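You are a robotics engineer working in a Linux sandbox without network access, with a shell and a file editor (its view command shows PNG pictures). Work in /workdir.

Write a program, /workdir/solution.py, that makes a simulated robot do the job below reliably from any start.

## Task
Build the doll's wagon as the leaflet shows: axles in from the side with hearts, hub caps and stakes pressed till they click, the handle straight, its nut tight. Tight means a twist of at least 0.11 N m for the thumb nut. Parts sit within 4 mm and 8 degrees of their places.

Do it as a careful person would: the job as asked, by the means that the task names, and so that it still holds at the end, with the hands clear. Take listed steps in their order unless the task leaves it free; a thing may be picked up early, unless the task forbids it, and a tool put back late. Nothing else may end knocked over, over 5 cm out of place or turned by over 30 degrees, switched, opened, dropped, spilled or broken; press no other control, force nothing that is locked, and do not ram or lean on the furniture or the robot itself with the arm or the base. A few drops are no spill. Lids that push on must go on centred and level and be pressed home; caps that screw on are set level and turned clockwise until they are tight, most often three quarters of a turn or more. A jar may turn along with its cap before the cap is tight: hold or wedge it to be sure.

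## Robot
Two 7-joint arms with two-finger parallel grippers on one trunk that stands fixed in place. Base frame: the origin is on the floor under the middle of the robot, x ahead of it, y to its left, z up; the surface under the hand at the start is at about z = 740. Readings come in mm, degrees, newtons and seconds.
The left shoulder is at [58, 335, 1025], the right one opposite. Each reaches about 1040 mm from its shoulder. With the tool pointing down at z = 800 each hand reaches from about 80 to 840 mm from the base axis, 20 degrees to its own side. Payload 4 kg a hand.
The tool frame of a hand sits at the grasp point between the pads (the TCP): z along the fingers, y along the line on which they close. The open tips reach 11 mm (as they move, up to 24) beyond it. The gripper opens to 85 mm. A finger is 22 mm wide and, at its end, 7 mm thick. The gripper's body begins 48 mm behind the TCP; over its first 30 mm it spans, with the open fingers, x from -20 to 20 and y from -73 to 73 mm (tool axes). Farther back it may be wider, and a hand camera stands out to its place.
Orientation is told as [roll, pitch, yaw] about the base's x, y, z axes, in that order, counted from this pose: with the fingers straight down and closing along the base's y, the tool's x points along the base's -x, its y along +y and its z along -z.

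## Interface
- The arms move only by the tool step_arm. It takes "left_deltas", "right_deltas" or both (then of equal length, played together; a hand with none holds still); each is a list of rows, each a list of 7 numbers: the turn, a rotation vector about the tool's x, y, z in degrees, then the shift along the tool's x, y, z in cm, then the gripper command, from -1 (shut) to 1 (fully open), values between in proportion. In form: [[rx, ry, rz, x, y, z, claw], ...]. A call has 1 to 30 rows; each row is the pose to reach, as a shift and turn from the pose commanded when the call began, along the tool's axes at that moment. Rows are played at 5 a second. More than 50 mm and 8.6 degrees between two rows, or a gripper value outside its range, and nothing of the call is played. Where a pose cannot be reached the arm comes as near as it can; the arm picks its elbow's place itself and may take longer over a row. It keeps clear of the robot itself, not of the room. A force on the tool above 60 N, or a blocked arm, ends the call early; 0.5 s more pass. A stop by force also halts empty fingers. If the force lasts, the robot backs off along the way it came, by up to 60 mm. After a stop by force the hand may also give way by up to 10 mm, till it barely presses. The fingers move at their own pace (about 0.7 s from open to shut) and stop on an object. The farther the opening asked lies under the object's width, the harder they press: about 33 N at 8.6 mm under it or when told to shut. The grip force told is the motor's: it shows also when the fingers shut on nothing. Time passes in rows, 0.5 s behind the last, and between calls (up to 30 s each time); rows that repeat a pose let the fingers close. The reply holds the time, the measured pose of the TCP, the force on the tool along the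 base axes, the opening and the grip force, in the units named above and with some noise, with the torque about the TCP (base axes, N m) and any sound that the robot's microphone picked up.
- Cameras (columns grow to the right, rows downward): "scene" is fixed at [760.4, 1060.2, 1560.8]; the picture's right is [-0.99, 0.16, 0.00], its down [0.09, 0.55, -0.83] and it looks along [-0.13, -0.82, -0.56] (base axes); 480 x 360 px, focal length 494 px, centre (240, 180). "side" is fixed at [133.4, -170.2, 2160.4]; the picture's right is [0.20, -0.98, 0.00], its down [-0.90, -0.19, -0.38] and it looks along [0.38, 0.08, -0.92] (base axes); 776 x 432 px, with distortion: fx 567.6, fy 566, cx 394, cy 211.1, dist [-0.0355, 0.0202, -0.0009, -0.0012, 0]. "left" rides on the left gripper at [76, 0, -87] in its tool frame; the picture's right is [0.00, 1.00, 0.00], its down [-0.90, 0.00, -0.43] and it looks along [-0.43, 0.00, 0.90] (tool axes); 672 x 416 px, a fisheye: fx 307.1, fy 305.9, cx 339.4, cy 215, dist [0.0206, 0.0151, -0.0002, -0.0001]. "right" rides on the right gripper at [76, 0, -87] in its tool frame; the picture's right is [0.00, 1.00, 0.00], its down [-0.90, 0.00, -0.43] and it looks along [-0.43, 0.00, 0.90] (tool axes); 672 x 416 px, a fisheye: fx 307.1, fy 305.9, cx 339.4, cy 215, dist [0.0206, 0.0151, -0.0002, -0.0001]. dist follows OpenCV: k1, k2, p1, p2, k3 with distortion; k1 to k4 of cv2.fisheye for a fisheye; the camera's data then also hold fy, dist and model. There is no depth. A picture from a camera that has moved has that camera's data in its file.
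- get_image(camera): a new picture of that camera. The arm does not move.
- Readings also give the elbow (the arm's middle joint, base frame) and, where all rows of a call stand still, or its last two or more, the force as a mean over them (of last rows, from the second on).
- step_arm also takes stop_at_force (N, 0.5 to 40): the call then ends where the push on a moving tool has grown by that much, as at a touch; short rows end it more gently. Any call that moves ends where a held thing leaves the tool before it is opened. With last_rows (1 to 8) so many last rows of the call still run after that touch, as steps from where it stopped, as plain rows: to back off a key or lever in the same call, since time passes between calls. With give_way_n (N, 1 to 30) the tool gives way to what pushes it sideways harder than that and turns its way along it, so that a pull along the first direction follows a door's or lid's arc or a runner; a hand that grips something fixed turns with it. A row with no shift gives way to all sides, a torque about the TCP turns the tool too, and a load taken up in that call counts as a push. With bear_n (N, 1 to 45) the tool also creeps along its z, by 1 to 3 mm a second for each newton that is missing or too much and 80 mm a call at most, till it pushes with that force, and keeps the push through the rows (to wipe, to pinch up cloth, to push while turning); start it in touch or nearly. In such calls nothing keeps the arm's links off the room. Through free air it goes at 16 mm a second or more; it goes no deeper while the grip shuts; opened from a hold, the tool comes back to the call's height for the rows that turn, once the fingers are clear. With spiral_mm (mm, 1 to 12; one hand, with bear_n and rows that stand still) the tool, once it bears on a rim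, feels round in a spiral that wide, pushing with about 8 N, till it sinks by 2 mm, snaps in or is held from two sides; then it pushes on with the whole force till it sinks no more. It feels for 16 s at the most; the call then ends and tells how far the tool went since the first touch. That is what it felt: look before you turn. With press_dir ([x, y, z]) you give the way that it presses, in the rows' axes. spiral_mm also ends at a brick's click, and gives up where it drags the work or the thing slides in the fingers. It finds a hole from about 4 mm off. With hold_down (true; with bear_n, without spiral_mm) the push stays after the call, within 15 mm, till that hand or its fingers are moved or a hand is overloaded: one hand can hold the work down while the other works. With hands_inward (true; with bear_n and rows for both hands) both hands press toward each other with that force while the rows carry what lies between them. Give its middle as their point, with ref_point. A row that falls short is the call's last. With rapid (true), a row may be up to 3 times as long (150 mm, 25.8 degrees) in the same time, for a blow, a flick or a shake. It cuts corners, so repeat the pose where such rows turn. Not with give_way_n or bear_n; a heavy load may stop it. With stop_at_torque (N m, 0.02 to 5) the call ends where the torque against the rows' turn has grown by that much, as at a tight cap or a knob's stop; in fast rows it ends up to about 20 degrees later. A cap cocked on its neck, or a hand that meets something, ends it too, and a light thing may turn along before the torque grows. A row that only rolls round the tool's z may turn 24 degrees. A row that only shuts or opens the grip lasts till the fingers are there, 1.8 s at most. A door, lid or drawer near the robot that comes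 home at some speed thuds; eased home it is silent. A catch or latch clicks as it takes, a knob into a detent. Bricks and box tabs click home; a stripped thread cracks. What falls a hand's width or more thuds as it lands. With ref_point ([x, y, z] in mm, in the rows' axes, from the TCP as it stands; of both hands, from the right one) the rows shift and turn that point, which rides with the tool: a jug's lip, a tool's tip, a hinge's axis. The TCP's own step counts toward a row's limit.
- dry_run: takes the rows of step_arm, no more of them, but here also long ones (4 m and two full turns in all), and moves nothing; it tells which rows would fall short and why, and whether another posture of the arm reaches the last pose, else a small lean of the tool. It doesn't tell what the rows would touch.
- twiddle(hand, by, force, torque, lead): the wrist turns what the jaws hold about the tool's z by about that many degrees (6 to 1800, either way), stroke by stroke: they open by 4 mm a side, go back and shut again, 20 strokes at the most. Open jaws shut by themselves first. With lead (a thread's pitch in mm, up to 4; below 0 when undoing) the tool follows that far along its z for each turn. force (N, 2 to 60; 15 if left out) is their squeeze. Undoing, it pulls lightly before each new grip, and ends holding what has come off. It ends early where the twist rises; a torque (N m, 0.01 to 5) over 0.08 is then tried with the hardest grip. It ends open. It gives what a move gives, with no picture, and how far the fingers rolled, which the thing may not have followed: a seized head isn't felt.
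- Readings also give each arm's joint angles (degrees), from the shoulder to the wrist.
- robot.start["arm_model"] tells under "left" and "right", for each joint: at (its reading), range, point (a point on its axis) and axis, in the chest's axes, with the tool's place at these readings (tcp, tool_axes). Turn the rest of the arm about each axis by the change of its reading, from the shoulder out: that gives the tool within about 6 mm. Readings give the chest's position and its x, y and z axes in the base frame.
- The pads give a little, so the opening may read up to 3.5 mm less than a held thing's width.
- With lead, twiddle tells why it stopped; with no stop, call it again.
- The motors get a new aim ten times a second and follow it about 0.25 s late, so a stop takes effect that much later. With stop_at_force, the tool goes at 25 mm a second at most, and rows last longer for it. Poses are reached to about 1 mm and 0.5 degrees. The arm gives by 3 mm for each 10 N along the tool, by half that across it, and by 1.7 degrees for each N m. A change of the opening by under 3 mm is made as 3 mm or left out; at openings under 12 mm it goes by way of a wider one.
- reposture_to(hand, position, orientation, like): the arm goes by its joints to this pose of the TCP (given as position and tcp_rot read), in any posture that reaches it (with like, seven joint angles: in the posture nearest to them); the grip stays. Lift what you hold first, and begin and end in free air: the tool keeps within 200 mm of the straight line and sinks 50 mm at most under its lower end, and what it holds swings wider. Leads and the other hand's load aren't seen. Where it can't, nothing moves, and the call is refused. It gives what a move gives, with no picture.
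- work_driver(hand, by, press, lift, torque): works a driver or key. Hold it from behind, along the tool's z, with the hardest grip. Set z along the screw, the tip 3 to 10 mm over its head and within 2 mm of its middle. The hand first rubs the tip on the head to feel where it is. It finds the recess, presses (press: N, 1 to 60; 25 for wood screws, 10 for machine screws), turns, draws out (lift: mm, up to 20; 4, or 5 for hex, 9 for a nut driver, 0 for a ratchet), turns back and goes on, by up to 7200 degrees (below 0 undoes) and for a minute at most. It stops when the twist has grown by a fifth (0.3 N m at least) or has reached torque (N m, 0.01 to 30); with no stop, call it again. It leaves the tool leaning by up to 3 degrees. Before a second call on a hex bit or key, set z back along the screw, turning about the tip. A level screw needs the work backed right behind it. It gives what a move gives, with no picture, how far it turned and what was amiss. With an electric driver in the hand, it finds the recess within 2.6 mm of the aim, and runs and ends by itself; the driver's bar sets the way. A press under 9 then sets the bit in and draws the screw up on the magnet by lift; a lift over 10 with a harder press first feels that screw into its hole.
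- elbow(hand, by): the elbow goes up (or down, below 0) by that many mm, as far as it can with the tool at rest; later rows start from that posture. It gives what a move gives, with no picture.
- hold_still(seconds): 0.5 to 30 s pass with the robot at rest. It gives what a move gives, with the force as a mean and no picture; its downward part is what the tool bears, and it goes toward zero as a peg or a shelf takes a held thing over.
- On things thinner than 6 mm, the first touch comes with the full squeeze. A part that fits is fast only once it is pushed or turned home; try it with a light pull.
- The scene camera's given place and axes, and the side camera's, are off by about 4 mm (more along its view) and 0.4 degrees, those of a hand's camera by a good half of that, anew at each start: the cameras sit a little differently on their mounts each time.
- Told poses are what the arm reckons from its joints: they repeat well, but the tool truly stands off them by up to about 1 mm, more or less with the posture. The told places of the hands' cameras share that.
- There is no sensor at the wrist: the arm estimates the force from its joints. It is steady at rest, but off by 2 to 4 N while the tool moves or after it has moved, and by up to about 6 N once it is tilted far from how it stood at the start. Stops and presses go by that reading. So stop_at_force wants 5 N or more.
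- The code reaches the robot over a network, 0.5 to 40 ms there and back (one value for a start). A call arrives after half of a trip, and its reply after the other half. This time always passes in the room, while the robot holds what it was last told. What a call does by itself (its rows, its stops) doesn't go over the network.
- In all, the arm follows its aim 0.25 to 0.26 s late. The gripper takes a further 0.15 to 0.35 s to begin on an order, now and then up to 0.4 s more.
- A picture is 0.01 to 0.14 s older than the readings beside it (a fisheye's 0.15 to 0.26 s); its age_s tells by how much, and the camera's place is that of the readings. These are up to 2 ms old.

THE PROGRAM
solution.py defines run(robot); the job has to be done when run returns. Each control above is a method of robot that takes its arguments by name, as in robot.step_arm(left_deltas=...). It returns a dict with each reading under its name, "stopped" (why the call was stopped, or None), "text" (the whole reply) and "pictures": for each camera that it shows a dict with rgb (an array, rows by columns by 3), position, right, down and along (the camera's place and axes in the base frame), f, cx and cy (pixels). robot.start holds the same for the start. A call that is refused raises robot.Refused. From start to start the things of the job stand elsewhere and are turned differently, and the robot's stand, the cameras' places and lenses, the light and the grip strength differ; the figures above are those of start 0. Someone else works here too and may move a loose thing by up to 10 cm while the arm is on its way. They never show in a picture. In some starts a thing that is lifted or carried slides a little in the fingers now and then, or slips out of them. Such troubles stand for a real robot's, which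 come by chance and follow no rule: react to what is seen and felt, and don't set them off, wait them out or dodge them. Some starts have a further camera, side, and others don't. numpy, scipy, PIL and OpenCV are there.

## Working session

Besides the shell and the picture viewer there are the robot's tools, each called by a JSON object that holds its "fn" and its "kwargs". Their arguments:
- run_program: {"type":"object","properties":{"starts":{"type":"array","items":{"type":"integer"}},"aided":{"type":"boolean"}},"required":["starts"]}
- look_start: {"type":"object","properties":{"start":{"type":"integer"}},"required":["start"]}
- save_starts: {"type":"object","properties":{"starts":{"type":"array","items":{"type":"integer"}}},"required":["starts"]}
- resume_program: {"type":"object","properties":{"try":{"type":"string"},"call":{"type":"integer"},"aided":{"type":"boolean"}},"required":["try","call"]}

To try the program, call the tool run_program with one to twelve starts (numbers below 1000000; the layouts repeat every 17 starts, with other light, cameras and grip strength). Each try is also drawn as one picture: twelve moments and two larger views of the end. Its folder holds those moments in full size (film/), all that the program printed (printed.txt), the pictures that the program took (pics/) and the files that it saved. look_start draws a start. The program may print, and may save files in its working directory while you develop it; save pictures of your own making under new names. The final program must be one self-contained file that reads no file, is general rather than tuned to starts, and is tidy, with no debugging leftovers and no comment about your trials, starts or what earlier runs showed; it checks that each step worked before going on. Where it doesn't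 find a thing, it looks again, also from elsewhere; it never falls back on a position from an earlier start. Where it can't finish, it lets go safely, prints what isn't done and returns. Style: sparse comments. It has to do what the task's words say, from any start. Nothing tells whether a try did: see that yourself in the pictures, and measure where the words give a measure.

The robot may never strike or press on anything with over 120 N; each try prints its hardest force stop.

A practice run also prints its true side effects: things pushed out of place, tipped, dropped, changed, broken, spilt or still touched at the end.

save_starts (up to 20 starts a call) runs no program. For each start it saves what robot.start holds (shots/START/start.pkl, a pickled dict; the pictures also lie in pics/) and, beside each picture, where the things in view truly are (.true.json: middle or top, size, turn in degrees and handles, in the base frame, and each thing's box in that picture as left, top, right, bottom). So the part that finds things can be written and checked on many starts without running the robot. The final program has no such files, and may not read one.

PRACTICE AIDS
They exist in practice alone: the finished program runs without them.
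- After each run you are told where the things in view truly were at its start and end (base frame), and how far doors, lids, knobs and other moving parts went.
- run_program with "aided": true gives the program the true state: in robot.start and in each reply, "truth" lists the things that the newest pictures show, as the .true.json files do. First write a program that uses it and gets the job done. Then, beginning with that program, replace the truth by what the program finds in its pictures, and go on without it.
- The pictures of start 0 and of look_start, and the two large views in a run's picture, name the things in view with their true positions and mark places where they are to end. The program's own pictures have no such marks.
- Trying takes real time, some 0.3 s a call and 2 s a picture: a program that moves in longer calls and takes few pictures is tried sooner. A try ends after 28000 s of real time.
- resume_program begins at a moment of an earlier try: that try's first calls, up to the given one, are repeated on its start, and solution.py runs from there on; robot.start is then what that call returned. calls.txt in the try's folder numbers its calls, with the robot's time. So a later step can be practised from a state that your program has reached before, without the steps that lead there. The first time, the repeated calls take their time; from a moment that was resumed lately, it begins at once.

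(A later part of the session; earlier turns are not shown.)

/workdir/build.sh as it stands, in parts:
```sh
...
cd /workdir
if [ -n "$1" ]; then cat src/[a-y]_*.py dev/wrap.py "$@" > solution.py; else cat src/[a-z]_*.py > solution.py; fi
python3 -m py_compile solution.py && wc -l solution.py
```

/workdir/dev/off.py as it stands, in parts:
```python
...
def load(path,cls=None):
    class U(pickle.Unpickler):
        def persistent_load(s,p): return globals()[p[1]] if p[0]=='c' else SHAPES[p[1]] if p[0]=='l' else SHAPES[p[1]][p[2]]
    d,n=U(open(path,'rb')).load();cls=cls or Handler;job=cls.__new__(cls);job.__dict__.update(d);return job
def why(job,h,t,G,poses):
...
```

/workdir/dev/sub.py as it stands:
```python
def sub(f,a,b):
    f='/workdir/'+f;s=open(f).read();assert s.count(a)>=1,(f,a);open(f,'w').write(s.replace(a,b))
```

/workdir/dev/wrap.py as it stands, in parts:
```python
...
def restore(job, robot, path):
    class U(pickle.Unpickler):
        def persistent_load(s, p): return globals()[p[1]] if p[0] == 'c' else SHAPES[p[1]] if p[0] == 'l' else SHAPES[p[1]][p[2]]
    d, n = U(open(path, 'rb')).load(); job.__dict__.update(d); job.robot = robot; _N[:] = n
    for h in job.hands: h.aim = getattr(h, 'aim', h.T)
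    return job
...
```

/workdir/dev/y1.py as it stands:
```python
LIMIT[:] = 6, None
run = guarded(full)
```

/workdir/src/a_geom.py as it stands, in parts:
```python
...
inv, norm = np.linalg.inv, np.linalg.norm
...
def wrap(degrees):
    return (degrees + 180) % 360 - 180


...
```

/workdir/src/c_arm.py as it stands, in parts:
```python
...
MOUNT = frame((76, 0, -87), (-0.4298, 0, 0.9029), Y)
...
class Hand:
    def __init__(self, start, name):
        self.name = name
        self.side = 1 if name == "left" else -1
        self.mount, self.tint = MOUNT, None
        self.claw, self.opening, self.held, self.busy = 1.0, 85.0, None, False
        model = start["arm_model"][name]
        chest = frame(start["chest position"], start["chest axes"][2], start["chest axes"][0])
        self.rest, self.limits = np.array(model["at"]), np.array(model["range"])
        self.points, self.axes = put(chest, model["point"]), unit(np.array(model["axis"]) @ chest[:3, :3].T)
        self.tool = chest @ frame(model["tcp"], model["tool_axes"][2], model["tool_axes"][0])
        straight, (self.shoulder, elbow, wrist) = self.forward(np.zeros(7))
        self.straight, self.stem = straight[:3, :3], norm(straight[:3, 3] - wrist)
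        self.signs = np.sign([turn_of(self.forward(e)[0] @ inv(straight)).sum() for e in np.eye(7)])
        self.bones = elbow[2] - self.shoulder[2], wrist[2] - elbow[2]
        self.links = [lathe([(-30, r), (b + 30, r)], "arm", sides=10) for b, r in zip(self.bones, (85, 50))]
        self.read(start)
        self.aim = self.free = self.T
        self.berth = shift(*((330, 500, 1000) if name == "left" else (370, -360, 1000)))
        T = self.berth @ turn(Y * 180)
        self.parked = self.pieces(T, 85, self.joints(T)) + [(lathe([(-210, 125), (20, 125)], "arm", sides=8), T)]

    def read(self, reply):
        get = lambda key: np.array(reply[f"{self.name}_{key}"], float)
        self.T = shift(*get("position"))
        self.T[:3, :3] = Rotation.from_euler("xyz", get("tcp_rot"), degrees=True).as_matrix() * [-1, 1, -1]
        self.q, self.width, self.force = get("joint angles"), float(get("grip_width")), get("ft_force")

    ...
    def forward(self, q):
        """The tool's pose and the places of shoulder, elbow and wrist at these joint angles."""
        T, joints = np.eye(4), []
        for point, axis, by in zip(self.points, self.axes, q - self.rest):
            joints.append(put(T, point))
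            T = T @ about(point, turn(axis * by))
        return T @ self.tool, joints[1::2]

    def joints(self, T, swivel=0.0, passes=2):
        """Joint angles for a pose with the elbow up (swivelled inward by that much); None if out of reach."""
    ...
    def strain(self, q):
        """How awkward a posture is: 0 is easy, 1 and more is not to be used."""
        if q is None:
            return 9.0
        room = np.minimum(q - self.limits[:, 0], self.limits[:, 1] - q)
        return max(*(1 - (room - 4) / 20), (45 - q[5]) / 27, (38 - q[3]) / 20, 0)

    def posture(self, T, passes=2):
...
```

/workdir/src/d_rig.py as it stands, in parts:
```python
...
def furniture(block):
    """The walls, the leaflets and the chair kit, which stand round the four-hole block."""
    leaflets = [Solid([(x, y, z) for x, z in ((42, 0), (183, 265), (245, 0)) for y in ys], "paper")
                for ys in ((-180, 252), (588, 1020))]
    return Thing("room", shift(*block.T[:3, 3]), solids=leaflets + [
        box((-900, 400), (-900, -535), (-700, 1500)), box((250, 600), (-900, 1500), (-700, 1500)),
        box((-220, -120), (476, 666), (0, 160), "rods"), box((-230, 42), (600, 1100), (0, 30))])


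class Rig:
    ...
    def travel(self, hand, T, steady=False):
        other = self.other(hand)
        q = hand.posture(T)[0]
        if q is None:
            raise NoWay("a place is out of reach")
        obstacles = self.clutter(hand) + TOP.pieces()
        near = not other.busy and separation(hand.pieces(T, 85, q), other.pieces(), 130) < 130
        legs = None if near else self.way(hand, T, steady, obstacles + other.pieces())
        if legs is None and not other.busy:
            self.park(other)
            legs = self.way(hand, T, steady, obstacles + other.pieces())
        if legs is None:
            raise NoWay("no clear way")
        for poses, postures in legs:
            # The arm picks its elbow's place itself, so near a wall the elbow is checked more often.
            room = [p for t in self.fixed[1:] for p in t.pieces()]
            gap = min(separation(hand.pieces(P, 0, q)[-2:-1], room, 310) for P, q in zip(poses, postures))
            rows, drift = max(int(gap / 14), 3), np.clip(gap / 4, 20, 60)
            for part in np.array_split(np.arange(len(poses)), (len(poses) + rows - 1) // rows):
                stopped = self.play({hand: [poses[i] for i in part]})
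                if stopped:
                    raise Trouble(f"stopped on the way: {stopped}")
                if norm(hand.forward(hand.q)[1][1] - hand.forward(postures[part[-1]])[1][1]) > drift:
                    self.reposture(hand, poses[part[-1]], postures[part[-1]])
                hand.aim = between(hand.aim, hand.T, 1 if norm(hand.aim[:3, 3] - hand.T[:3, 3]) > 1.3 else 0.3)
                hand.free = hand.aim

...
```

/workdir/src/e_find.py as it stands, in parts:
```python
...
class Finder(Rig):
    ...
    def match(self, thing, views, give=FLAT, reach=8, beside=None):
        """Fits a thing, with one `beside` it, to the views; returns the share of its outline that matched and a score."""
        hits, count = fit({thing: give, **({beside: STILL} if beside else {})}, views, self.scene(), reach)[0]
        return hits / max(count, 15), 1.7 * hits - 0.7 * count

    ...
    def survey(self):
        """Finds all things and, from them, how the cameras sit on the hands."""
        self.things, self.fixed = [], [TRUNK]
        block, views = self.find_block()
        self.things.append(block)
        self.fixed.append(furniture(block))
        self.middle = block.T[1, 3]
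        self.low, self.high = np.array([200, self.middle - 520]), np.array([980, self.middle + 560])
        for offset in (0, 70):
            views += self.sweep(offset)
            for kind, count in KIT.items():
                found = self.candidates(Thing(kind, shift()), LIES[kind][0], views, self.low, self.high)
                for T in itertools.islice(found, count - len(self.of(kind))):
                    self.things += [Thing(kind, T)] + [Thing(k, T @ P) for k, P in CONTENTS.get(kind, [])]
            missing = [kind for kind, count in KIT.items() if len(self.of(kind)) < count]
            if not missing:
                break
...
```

```bash
cd /workdir; n=$(./lg 047_start2013 'TROUBLE stopped on' | sed 's/^\[\([0-9]*\).*/\1/'); echo $n; awk -v n=$n '{k=substr($1,2)+0} k>=n-22 && k<=n+8' runs/047_start2013/log.txt | sed -e 's/  */ /g' -e 's/ F \[[^]]*\]//' | cut -c1-150; cat dev/t_elbow.py; python3 dev/t_elbow.py 046; python3 dev/t_elbow.py 047
```

```text
753
[731 1433s] fit#105 see_body body on - q=0.87 ok moved [-0. 0.1 -0. ] [-0. 0. 0.] 
[731 1433s] > take right stake [ 670.9 -398.3 752.2] slant 89 at [-23.3 -0. -20.7] open 31 pen 0.7
[732 1436s] step_ r 3 [ 487.1 -142.1 959.1] w 54.8 q [ 21 28 -1 86 -3 70 -41] 
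[733 1440s] step_ r 19 [ 687.1 -377.7 835.3] w 54.8 q [ 10 64 30 43 -14 85 -120] 
[734 1442s] repos r 0 [ 687. -377.9 836.3] w 54.8 q [ 1 63 0 42 12 85 -131] 
[736 1443s] fit#106 doubt body q=0.86 ok moved [ 0.5 -0. -0. ] [0. 0. 0.2] 
[736 1443s] fit#107 reach stake on - q=0.97 ok moved [-0.4 -0.4 -0. ] [ 0. -0. -0.] 
[737 1445s] step_ r 3 [ 686.8 -377.6 836. ] w 30.7 q [ 1 62 0 43 12 84 -132] 
[738 1447s] step_ r 5 [ 682.5 -383.9 807.6] w 30.7 q [ 1 63 0 47 12 80 -132] 
[739 1449s] step_ r 7 [ 676.1 -391.5 774. ] w 30.7 q [ 0 64 1 51 12 74 -132] {'stop_at_force': 12} 
[740 1450s] step_ r 3 [ 676. -391.4 773.9] w 16.5 q [ 0 64 1 51 12 74 -132] 
[741 1452s] step_ r 8 [ 676.3 -390.7 834.1] w 16.5 q [ 0 60 1 48 11 81 -131] 
[741 1452s] > set_down right stake [ 670.7 -397.9 812.4]
[742 1455s] step_ r 9 [ 670.3 -346.1 816.6] w 16.5 q [ -7 48 -5 78 -2 46 -145] 
[743 1457s] step_ r 7 [ 669.5 -345.8 778.9] w 16.5 q [ -7 52 -4 79 -2 42 -144] {'stop_at_force': 12} 
[744 1459s] step_ r 6 [ 669.9 -345.9 770.9] w 16.5 q [ -7 52 -4 79 -3 41 -144] {'stop_at_force': 8} 
[745 1460s] step_ r 3 [ 669.7 -345.8 769.9] w 31.4 q [ -7 52 -4 79 -3 41 -144] 
[746 1462s] step_ r 6 [ 660. -351.2 834.2] w 31.4 q [ -8 46 -6 79 -2 47 -145] 
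[747 1464s] step_ r 3 [ 660.1 -351.1 834.4] w 55.1 q [ -8 46 -6 79 -2 47 -145] 
[749 1465s] fit#108 set_down stake on - q=0.90 ok moved [ 0.1 -0.1 0. ] [-0. 0. 0.2] 
[749 1465s] > take right stake [ 670.1 -345.6 747.5] slant 53 at [ 21.6 -0. -40.6] open 24 pen 0.2
[750 1466s] step_ r 3 [ 660. -351.1 834.3] w 55.1 q [ -8 46 -6 79 -2 47 -145] 
[751 1470s] step_ r 17 [ 585.1 -286.6 804.5] w 55.1 q [-43 58 -50 97 16 33 -51] 
[752 1474s] repos r 0 [ 585.6 -286.1 804.5] w 55.1 q [ -8 46 8 98 -55 49 5] 
[753 1480s] step_ r 16 [ 615.9 -360. 823. ] w 55.1 q [-59 63 -61 115 -68 -13 133] {'the right upper arm leant on something, up to 90 N': '', 'hardest 
[753 1480s] TROUBLE stopped on the way: stopped in row 16 (right hand): the arm was blocked (upper arm on something outside); the commanded pose is no
[753 1480s] > tidy_up
[754 1481s] step_ r 19 [ 615.8 -361. 821. ] w 55.1 q [-58 61 -58 115 -64 -10 126] {'the right upper arm leant on something, up to 61 N': '', 'hardest 
[755 1483s] step_ r 3 [ 630.7 -310. 829. ] w 55.1 q [-51 59 -54 112 -70 -4 122] {'hardest press of base, trunk or arm so far': '90 N', 'stops so far':
[756 1484s] step_ r 3 [ 632.5 -240.3 839.3] w 55.1 q [-32 49 -33 108 -71 16 104] {'hardest press of base, trunk or arm so far': '90 N', 'stops so far'
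[757 1486s] repos r 0 [ 631.9 -240. 838.6] w 55.1 q [-39 53 -44 108 -47 9 83] {'hardest press of base, trunk or arm so far': '90 N', 'stops so far': 2
[758 1487s] step_ r 3 [ 613.1 -181.3 848.3] w 55.1 q [-25 47 -32 104 -47 22 67] {'hardest press of base, trunk or arm so far': '90 N', 'stops so far':
[759 1488s] step_ r 3 [ 582.2 -138.6 857.7] w 55.1 q [-11 42 -20 100 -41 35 46] {'hardest press of base, trunk or arm so far': '90 N', 'stops so far':
[760 1489s] repos r 0 [ 582. -138.9 857.4] w 55.1 q [-16 44 -28 100 -32 32 39] {'hardest press of base, trunk or arm so far': '90 N', 'stops so far': 
[761 1490s] step_ r 3 [ 547.4 -119.4 872.6] w 55.1 q [ -4 39 -17 96 -27 43 18] {'hardest press of base, trunk or arm so far': '90 N', 'stops so far': 
exec(open('/workdir/dev/off.py').read())
import re
for f in sorted(glob.glob(f'/workdir/runs/{sys.argv[1]}*/mark_survey.pkl')):
    job=load(f,Builder);wall=job.middle-535;rows=[];prev={}
    for l in open(f.replace('mark_survey.pkl','log.txt')):
        m=re.match(r'\[(\d+) \S+ +(step_|repos) ([lr]) (\d+) .* q \[(.*?)\]',l)
        if not m: continue
        h=job.left if m[3]=='l' else job.right;q=np.array(m[5].split(),float);T,J=h.forward(q);q0=h.joints(T)
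        if q0 is None: continue
        d=(J[1]-h.forward(q0)[1][1]);dy=d[1]*h.side
        if h is job.right: rows.append((round(J[1][1]-wall),round(dy),round(dy-prev.get(h,0)),int(m[4]),int(m[1]),int(q[5])))
        prev[h]=dy
    print(f.split('/')[-2],'wall',round(wall),'closest',sorted(rows)[:3],'drift',[r for r in sorted(rows,key=lambda r:-r[2]) if r[3]][:3])
046_start2000 wall -720 closest [(138, 35, 23, 4, 611, 56), (139, 86, 46, 5, 609, 53), (171, 0, -35, 0, 612, 63)] drift [(342, 101, 233, 15, 930, 56), (338, 72, 81, 19, 671, 97), (297, 112, 79, 21, 952, 64)]
046_start2001 wall -672 closest [(159, 58, 58, 7, 664, 45), (170, 29, 22, 6, 725, 48), (192, 35, 35, 6, 723, 50)] drift [(328, 101, 101, 12, 5, 93), (196, 80, 80, 7, 662, 43), (308, 36, 72, 8, 660, 48)]
046_start2002 wall -625 closest [(120, 33, 14, 3, 720, 76), (150, 17, 0, 3, 784, 74), (150, 17, 14, 3, 781, 74)] drift [(293, 90, 90, 12, 5, 91), (186, 49, 55, 9, 625, 88), (305, 12, 53, 14, 533, 53)]
046_start2003 wall -571 closest [(118, 19, 2, 2, 968, 42), (144, -3, -22, 0, 969, 46), (144, -3, 0, 3, 972, 46)] drift [(236, 3, 114, 8, 1000, 31), (216, 69, 43, 9, 530, 59), (193, 40, 40, 11, 1, 65)]
046_start2004 wall -523 closest [(115, 5, -1, 6, 851, 91), (121, 29, 10, 3, 834, 90), (127, 6, 0, 5, 848, 82)] drift [(147, 38, 38, 11, 1, 65), (176, 59, 35, 7, 945, 96), (208, 72, 34, 15, 6, 89)]
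046_start2005 wall -624 closest [(163, 38, 33, 7, 727, 101), (176, 26, 0, 3, 617, 110), (176, 26, 15, 7, 614, 110)] drift [(308, 71, 56, 14, 597, 73), (298, 80, 55, 13, 552, 57), (269, 69, 51, 13, 75, 70)]
046_start2006 wall -623 closest [(237, -23, -22, 8, 23, 76), (258, -25, -2, 6, 26, 76), (260, 25, 25, 11, 1, 64)] drift [(323, 55, 55, 12, 70, 70), (342, 36, 55, 12, 85, 69), (306, 52, 47, 11, 72, 68)]
046_start2007 wall -524 closest [(88, 25, 9, 2, 800, 67), (101, 15, 0, 3, 878, 68), (101, 15, 3, 2, 875, 68)] drift [(219, 63, 39, 15, 6, 88), (229, 25, 33, 7, 766, 58), (213, 29, 32, 7, 762, 63)]
047_start2006 wall -623 closest [(152, 28, 21, 5, 646, 107), (153, 32, 24, 5, 651, 100), (154, 38, 0, 3, 653, 94)] drift [(287, 96, 73, 12, 600, 59), (280, 85, 69, 11, 602, 47), (328, 37, 48, 13, 553, 68)]
047_start2008 wall -571 closest [(167, 29, 12, 5, 707, 58), (168, 37, 47, 8, 633, 78), (177, 16, 19, 5, 706, 62)] drift [(268, 47, 57, 10, 730, 91), (211, 36, 55, 8, 629, 91), (185, 35, 55, 8, 631, 84)]
047_start2009 wall -521 closest [(98, 16, -2, 7, 980, 45), (98, 16, 0, 3, 981, 45), (102, 18, 1, 5, 979, 49)] drift [(231, 34, 34, 7, 163, 69), (236, 42, 33, 14, 6, 86), (214, 29, 29, 6, 543, 68)]
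047_start2010 wall -623 closest [(175, -6, 0, 3, 809, 48), (180, -6, 0, 5, 807, 53), (181, -6, 0, 7, 808, 49)] drift [(289, -5, 107, 12, 657, 12), (259, 62, 65, 12, 89, 52), (212, 85, 62, 12, 87, 56)]
047_start2011 wall -621 closest [(136, 15, 0, 3, 723, 84), (136, 15, 6, 4, 720, 84), (142, 16, 1, 5, 724, 79)] drift [(190, 73, 73, 11, 709, 44), (222, 69, 69, 11, 707, 49), (261, 57, 62, 12, 705, 53)]
047_start2012 wall -650 closest [(165, 35, 35, 6, 621, 73), (166, 12, 0, 3, 816, 54), (166, 12, 1, 7, 815, 54)] drift [(250, 62, 62, 12, 1, 66), (318, 73, 58, 14, 542, 69), (347, 10, 58, 11, 689, 98)]
047_start2013 wall -720 closest [(67, 215, 242, 16, 753, -13), (76, 205, -11, 19, 754, -10), (107, 193, -11, 3, 755, -4)] drift [(67, 215, 242, 16, 753, -13), (143, 169, 151, 17, 751, 33), (196, 132, 80, 12, 585, 76)]
047_start2014 wall -623 closest [(144, -3, -9, 6, 586, 63), (148, 8, 0, 3, 633, 77), (148, 8, 8, 3, 630, 77)] drift [(324, 42, 53, 14, 508, 69), (237, 48, 48, 11, 1, 65), (292, 85, 48, 10, 462, 58)]
```

```bash
cd /workdir && cat > /tmp/f.py <<'E'
exec(open('/workdir/dev/off.py').read())
import re
R=[]
for f in sorted(glob.glob(f'/workdir/runs/04[4-7]*/mark_survey.pkl')):
    job=load(f,Builder);prev={}
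    for l in open(f.replace('mark_survey.pkl','log.txt')):
        m=re.match(r'\[(\d+) \S+ +(step_|repos) ([lr]) (\d+) .* q \[(.*?)\]',l)
        if not m: continue
        h=job.left if m[3]=='l' else job.right;q=np.array(m[5].split(),float);T,J=h.forward(q);q0=h.joints(T)
        if q0 is None: prev.pop(h,None);continue
        dy=(J[1]-h.forward(q0)[1][1])[1]*h.side
        if h in prev and int(m[4])>0: R.append((dy-prev[h][0],int(m[4]),abs(wrap(q0[6]-prev[h][1][6])),norm(wrap(q0-prev[h][1])),min(q0[5],prev[h][1][5]),prev[h][0],h.side))
        prev[h]=dy,q0
R=np.array(R);np.save('/tmp/R.npy',R);print(len(R))
big=R[R[:,0]>60];print(big[np.argsort(-big[:,0])][:25].round())
for lo,hi in((1,3),(4,6),(7,10),(11,15),(16,30)):
    s=R[(R[:,1]>=lo)&(R[:,1]<=hi)];print(lo,hi,len(s),np.sort(s[:,0])[-5:].round(),np.sort(s[:,0]/s[:,1])[-5:].round())
E
python3 /tmp/f.py
```

```text
20106
[[ 269.    8.  101.  136.   30.   -2.    1.]
 [ 242.   16.  148.  159.   35.  -26.   -1.]
 [ 233.   15.   65.   88.   25. -132.   -1.]
 [ 184.   13.  117.  134.   48.    0.    1.]
 [ 182.   14.   38.   82.   53.   52.    1.]
 [ 177.   22.  160.  173.   38.  -73.    1.]
 [ 167.   16.  113.  151.   52.   44.    1.]
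 [ 165.    8.   75.  100.   38.    3.    1.]
 [ 164.   22.  159.  172.   38.  -47.    1.]
 [ 160.    8.   72.   97.   38.    5.    1.]
 [ 155.   16.  138.  144.   48.    5.    1.]
 [ 154.    8.   72.   97.   38.    3.    1.]
 [ 151.    8.   74.  101.   42.    0.    1.]
 [ 151.   17.  143.  151.   44.   17.   -1.]
 [ 149.   16.  113.  146.   35.  -13.   -1.]
 [ 145.   20.   86.  141.   61.   -6.    1.]
 [ 145.   20.   66.  138.   51.   -7.    1.]
 [ 139.   15.   94.  100.   61.   10.    1.]
 [ 137.   13.  116.  133.   47.    0.    1.]
 [ 133.   13.   90.   99.   53.   17.    1.]
 [ 131.   15.   85.   94.   63.   26.    1.]
 [ 128.    8.   91.  127.   29.    7.    1.]
 [ 127.   16.  135.  153.   30.  -25.    1.]
 [ 123.   15.   93.  131.   18. -109.    1.]
 [ 122.   21.  141.  150.   42.  -33.    1.]]
1 3 3564 [20. 20. 22. 24. 28.] [7. 7. 7. 8. 9.]
4 6 5436 [45. 46. 48. 49. 58.] [ 8.  8.  8.  9. 10.]
7 10 5079 [151. 154. 160. 165. 269.] [19. 19. 20. 21. 34.]
11 15 4780 [137. 139. 182. 184. 233.] [10. 11. 13. 14. 16.]
16 30 1247 [155. 164. 167. 177. 242.] [ 9.  9. 10. 10. 15.]
```

```bash
cd /workdir && grep -l leant runs/04[4-7]*/log.txt; cat > /tmp/s.py <<'E'
exec(open('dev/sub.py').read())
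f='src/c_arm.py'
sub(f,'''        self.mount, self.tint = MOUNT, None
''','''        self.mount, self.tint, self.wall = MOUNT, None, -np.inf
''')
sub(f,'''        """How awkward a posture is: 0 is easy, 1 and more is not to be used."""''','''        """How awkward a posture is, or how near the wall its elbow: 0 is easy, 1 and more is not to be used."""''')
sub(f,'''        return max(*(1 - (room - 4) / 20), (45 - q[5]) / 27, (38 - q[3]) / 20, 0)
''','''        elbow = self.shoulder[1] + self.bones[0] * np.sin(np.radians(q[:2] * self.signs[:2])).prod()
        return max(*(1 - (room - 4) / 20), (45 - q[5]) / 27, (38 - q[3]) / 20, (self.wall + 180 - elbow) / 80, 0)
''')
f='src/d_rig.py'
sub(f,'''TRUNK = ''','''WALL = -535
TRUNK = ''')
sub(f,'(-900, -535), (-700, 1500))','(-900, WALL), (-700, 1500))')
sub(f,'''            # The arm picks its elbow's place itself, so near a wall the elbow is checked more often.
''','''            # The elbow wanders as the joints turn, so near a wall it is checked more often.
''')
sub(f,'''            rows, drift = max(int(gap / 14), 3), np.clip(gap / 4, 20, 60)
            for part in np.array_split(np.arange(len(poses)), (len(poses) + rows - 1) // rows):
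''','''            swing, drift = norm(np.diff(postures, axis=0), axis=1).sum(), np.clip(gap / 4, 15, 60)
            calls = min(int(swing / max(gap / 3.5, 15)) + 1, len(poses) // 2)
            for part in np.array_split(np.arange(len(poses)), calls):
''')
sub('src/e_find.py','''        self.middle = block.T[1, 3]
''','''        self.middle = block.T[1, 3]
        self.right.wall = self.middle + WALL
''')
sub('dev/wrap.py',"""    for h in job.hands: h.aim""","""    for h in job.hands: h.__dict__.setdefault('wall', job.middle + WALL if h.side < 0 else -np.inf)
    for h in job.hands: h.aim""")
sub('dev/off.py',"job.__dict__.update(d);return job","job.__dict__.update(d);[h.__dict__.setdefault('wall',job.middle+WALL if h.side<0 else -np.inf) for h in job.hands];return job")
E
python3 /tmp/s.py; cat > /tmp/g.py <<'E'
exec(open('/workdir/dev/off.py').read())
job=load('runs/047_start2013/mark_survey.pkl',Builder);h=job.right
for q in ([-59,63,-61,115,-68,-13,133],[10,64,30,43,-14,85,-120],[-8,46,8,98,-55,49,5]):
    q=np.array(q,float);print(h.forward(q)[1][1],h.shoulder[1] + h.bones[0] * np.sin(np.radians(q[:2] * h.signs[:2])).prod(),h.strain(q))
E
python3 /tmp/g.py; cat mk; ls dev; ./build.sh dev/y1.py; (W=200 ./mk 1 3 15 | grep -v 'HANDS 3' | tail -12)
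```

```text
runs/044_start4/log.txt
runs/047_start2013/log.txt
[ 244.67 -653.47 1220.97] -656.6840472049146 2.1481481481481484
[ 434.99 -269.98 1206.48] -269.6971674180554 0
[ 359.73 -377.37 1316.55] -377.48060863943334 0
#!/bin/bash
cd /workdir; rm -f /tmp/mk_*.txt
echo "$@" | tr ' ' '\n' | OMP_NUM_THREADS=1 xargs -P2 -I{} sh -c 'timeout 270 python3 -u dev/mock.py {} > /tmp/mk_{}.txt 2>&1'
for a in "$@"; do grep -v '^=====' /tmp/mk_$a.txt | cut -c1-${W:-260} | uniq -c | sed 's/^ *1 //' | head -${H:-9}; done
ba.py
base0.py
cal.pkl
cal2.pkl
feat.py
fing.py
m2.py
m3.py
maps.py
meas.py
mock.py
off.py
sub.py
t1.py
t2.py
t3.py
t4.py
t5.py
t6.py
t7.py
t8.py
t9.py
t_axle.py
t_axle.sh
t_elbow.py
t_play.py
things0.pkl
things4.pkl
things9.pkl
wrap.py
x1.py
x2.py
x3.py
x4.py
x5.py
xlib.py
y1.py
y2.py
2206 solution.py
    job=Mock(glob.glob(f'/workdir/runs/03[67]_start{n}/mark_survey.pkl')[0],int(seed or 0));t0=time.time();job.name=a
  File "/workdir/dev/mock.py", line 5, in __init__
    j=load(path);s.__dict__.update(j.__dict__)
  File "<string>", line 49, in load
AttributeError: 'Handler' object has no attribute 'middle'. Did you mean: 'idle'?
Traceback (most recent call last):
  File "/workdir/dev/mock.py", line 108, in <module>
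    job=Mock(glob.glob(f'/workdir/runs/03[67]_start{n}/mark_survey.pkl')[0],int(seed or 0));t0=time.time();job.name=a
  File "/workdir/dev/mock.py", line 5, in __init__
    j=load(path);s.__dict__.update(j.__dict__)
  File "<string>", line 49, in load
AttributeError: 'Handler' object has no attribute 'middle'. Did you mean: 'idle'?
```

```bash
cd /workdir && sed -i "s/job.middle+WALL if/job.of('block')[0].T[1,3]+WALL if/" dev/off.py && (W=200 ./mk 1 3 15 2 | grep -v 'HANDS 3' | tail -12)
```

```text
{'axles': (490, -150, 20), 'wheels': (510, -110, 180), 'upright': (500, -140, 80)}
{'axles': (490, -150, 10), 'wheels': (490, -130, 180), 'upright': (500, -140, 80)}
3 left 0 relays 4 sim 1898 cpu 35
{'axles': (490, -110, 0), 'wheels': (510, -90, 180), 'upright': (480, -160, 80)}
{'axles': (470, -150, 0), 'wheels': (470, -150, 180), 'upright': (500, -140, 80)}
```

```bash
cd /workdir && for a in 1 15 2; do grep -v -E '^=====|HANDS 3' /tmp/mk_$a.txt | cut -c1-200| tail -4; done; sed -i 's/grep -v .^=====. /grep -v -E "^=====|HANDS 3" /' mk; H=30 W=170 ./tr 047_start2012 380 480 | grep -A8 -B3 'missed'
```

```text
{'axles': (490, -150, 20), 'wheels': (510, -110, 180), 'upright': (500, -140, 80)}
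1 left 0 relays 7 sim 1955 cpu 45
{'axles': (490, -110, 0), 'wheels': (510, -90, 180), 'upright': (480, -160, 80)}
15 left 0 relays 5 sim 1967 cpu 48
{'axles': (470, -150, 0), 'wheels': (470, -150, 180), 'upright': (500, -140, 80)}
2 left 0 relays 5 sim 1905 cpu 45
389 fit#54 see_body body on - q=0.81 ok moved [0.1 0.3 0. ] [ 0. -0. -0.1] 
389 > take left cap [802.9 170.8 746.4] slant 45 at [ -9.5 0. -26.4] open 32 pen 0.0
395 fit#56 reach cap on - q=1.00 ok moved [ 0.4 -0.3 -0. ] [-0. 0. 0.5] 
400 TROUBLE the fingers missed the cap take:1289 reach:1283
400 > tidy_up
404 fit#57 see_body body on - q=0.77 ok moved [0.2 0.2 0. ] [ 0. -0. -0.] 
404 > locate cap [803.3 170.6 746.4]
414 fit#58 recognise cap ok moved [38. 64.2 0. ] at [841.3 234.8 746.4] 
422 fit#59 recognise cap ok moved [ 0. -0. -0.] at [841.3 234.7 746.4] 
422 STEP rear hub cap
425 fit#60 see_body body on - q=0.79 ok moved [-0.2 -0.2 0. ] [ 0. -0. 0.] 
425 > take left cap [841.3 234.7 746.4] slant 35 at [ -5. -0. -27.7] open 32 pen 0.2
```

```bash
cd /workdir && for s in 2008 2009 2010 2011; do ./lg 047_start$s 'see_body|push_home|STEP' | tail -7 | cut -c1-110; done; ./lg 047_start2009 . | awk '/STEP last check/{f=1} f' | head -24 | cut -c1-110
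```

```text
[1164 2408s] STEP last check
[1168 2413s] fit#147 see_body body on - q=0.70 ok moved [-2.9 2.2 -0. ] [ 0. 0. -0.8] 
[1168 2413s] > push_home right 
[1178 2438s] > push_home right 
[1188 2454s] fit#149 see_body body on - q=0.76 ok moved [-3.3 0.7 -0. ] [0. 0. 0.3] 
[1194 2469s] fit#156 see_body body on - q=0.77 ok moved [ 0.5 -0.4 -0. ] [ 0. 0. -0.2] 
[1200 2481s] fit#157 see_body body on - q=0.76 ok moved [-0.2 0.1 -0. ] [-0. 0. -0.] 
[1357 2653s] STEP last check
[1361 2658s] fit#162 see_body body on - q=0.68 ok moved [-2.6 3.1 -0. ] [ 0. 0. -1.2] 
[1361 2658s] > push_home right 
[1372 2685s] > push_home right 
[1384 2702s] fit#164 see_body body on - q=0.69 ok moved [-3.4 0.6 -0. ] [-0. 0. -0.2] 
[1390 2717s] fit#171 see_body body on - q=0.69 ok moved [-0.4 -0.9 -0. ] [ 0. 0. -0.1] 
[1396 2728s] fit#172 see_body body on - q=0.69 ok moved [ 0.3 0.6 -0. ] [ 0. -0. 0.2] 
[1148 2436s] STEP last check
[1151 2441s] fit#151 see_body body on - q=0.76 ok moved [-2.9 1.7 -0. ] [ 0. 0. -0.7] 
[1151 2441s] > push_home right 
[1161 2466s] > push_home right 
[1171 2482s] fit#153 see_body body on - q=0.67 ok moved [-3.1 0.7 -0. ] [0. 0. 0.9] 
[1176 2496s] fit#160 see_body body on - q=0.76 ok moved [ 0.9 0.2 -0. ] [ 0. 0. -0.] 
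[1181 2507s] fit#161 see_body body on - q=0.68 ok moved [-1.1 -0.2 -0. ] [-0. 0. -0.] 
[1110 2364s] STEP last check
[1113 2368s] fit#150 see_body body on - q=0.81 ok moved [-1.1 1.5 -0. ] [-0. -0. -0.7] 
[1113 2368s] > push_home right 
[1123 2392s] > push_home right 
[1133 2408s] fit#151 see_body body on - q=0.83 ok moved [-1.2 0.3 -0. ] [-0. -0. -0.2] 
[1138 2420s] fit#157 see_body body on - q=0.87 ok moved [ 0.7 1.2 -0. ] [ 0. -0. 0.2] 
[1143 2432s] fit#158 see_body body on - q=0.85 ok moved [-0.4 -1.2 -0. ] [ 0. -0. -0.2] 
[1357 2653s] STEP last check
[1358 2656s] step_ r 7 [519.5 -41.7 924.7] w 37.5 F [-0.5 -1.8 -1.8] 
[1359 2657s] step_ r 6 [505. -87.9 959.2] w 37.5 F [ 0.7 1.3 -0.1] 
[1361 2658s] fit#162 see_body body on - q=0.68 ok moved [-2.6 3.1 -0. ] [ 0. 0. -1.2] 
[1361 2658s] fit#163 recognise body ok moved [-0. 0. -0.] at [508.7 -85.6 781.8] 
[1361 2658s] > push_home right 
[1362 2662s] step_ r 3 [505.3 -87.5 959.5] w 0.0 F [0.8 1.3 0.4] 
[1363 2666s] step_ l 16 [ 330.5 500.3 1000.9] w 64.5 F [-0.5 1. 0.2] 
[1364 2671s] repos l 0 [329.6 499.6 999.9] w 64.5 F [-1.3 2.3 -0.6] 
[1365 2673s] step_ r 6 [ 504.7 -87.1 1019.4] w 0.0 F [ 0. -0.1 -2.2] 
[1366 2674s] step_ r 5 [572.1 -81.2 929.8] w 0.0 F [ 0.5 -0.8 2. ] 
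[1367 2676s] step_ r 5 [624.2 -84.7 832.1] w 0.0 F [-0.5 -0.1 -1.7] 
[1368 2677s] step_ r 6 [623.6 -85. 781.6] w 0.0 F [-0.1 -0.5 -0.3] 
[1369 2679s] step_ r 6 [610.3 -81.6 782. ] w 0.0 F [ 2.6 -1. -0.3] {'stop_at_force': 9} 
[1370 2681s] step_ r 6 [604.7 -80.2 782.2] w 0.0 F [ 3.5 -1.5 -0.8] {'stop_at_force': 6} 
[1371 2682s] step_ r 6 [615.8 -82.9 782.2] w 0.0 F [ 1.4 -0.6 0.9] 
[1372 2685s] step_ r 8 [616.5 -82.8 851.9] w 0.0 F [ 2. -0.9 -1.5] 
[1372 2685s] > push_home right 
[1373 2686s] step_ r 3 [616.3 -82.8 851.5] w 0.0 F [ 2. -0.9 -1.4] 
[1374 2687s] step_ r 4 [ 611.6 -146.1 841.4] w 0.0 F [ 1.5 -1.4 1.5] 
[1375 2689s] step_ r 4 [ 596.6 -205.7 832.1] w 0.0 F [ 0.3 0.6 -0.3] 
[1376 2690s] step_ r 6 [ 596.5 -206.1 781.8] w 0.0 F [ 2.1 -0.4 0. ] 
[1377 2692s] step_ r 6 [ 583.3 -202.9 781.5] w 0.0 F [ 0.8 -0.8 0.4] {'stop_at_force': 9} 
[1378 2694s] step_ r 6 [ 577.9 -201.5 782.1] w 0.0 F [ 3. 0.1 -0.9] {'stop_at_force': 6} 
```

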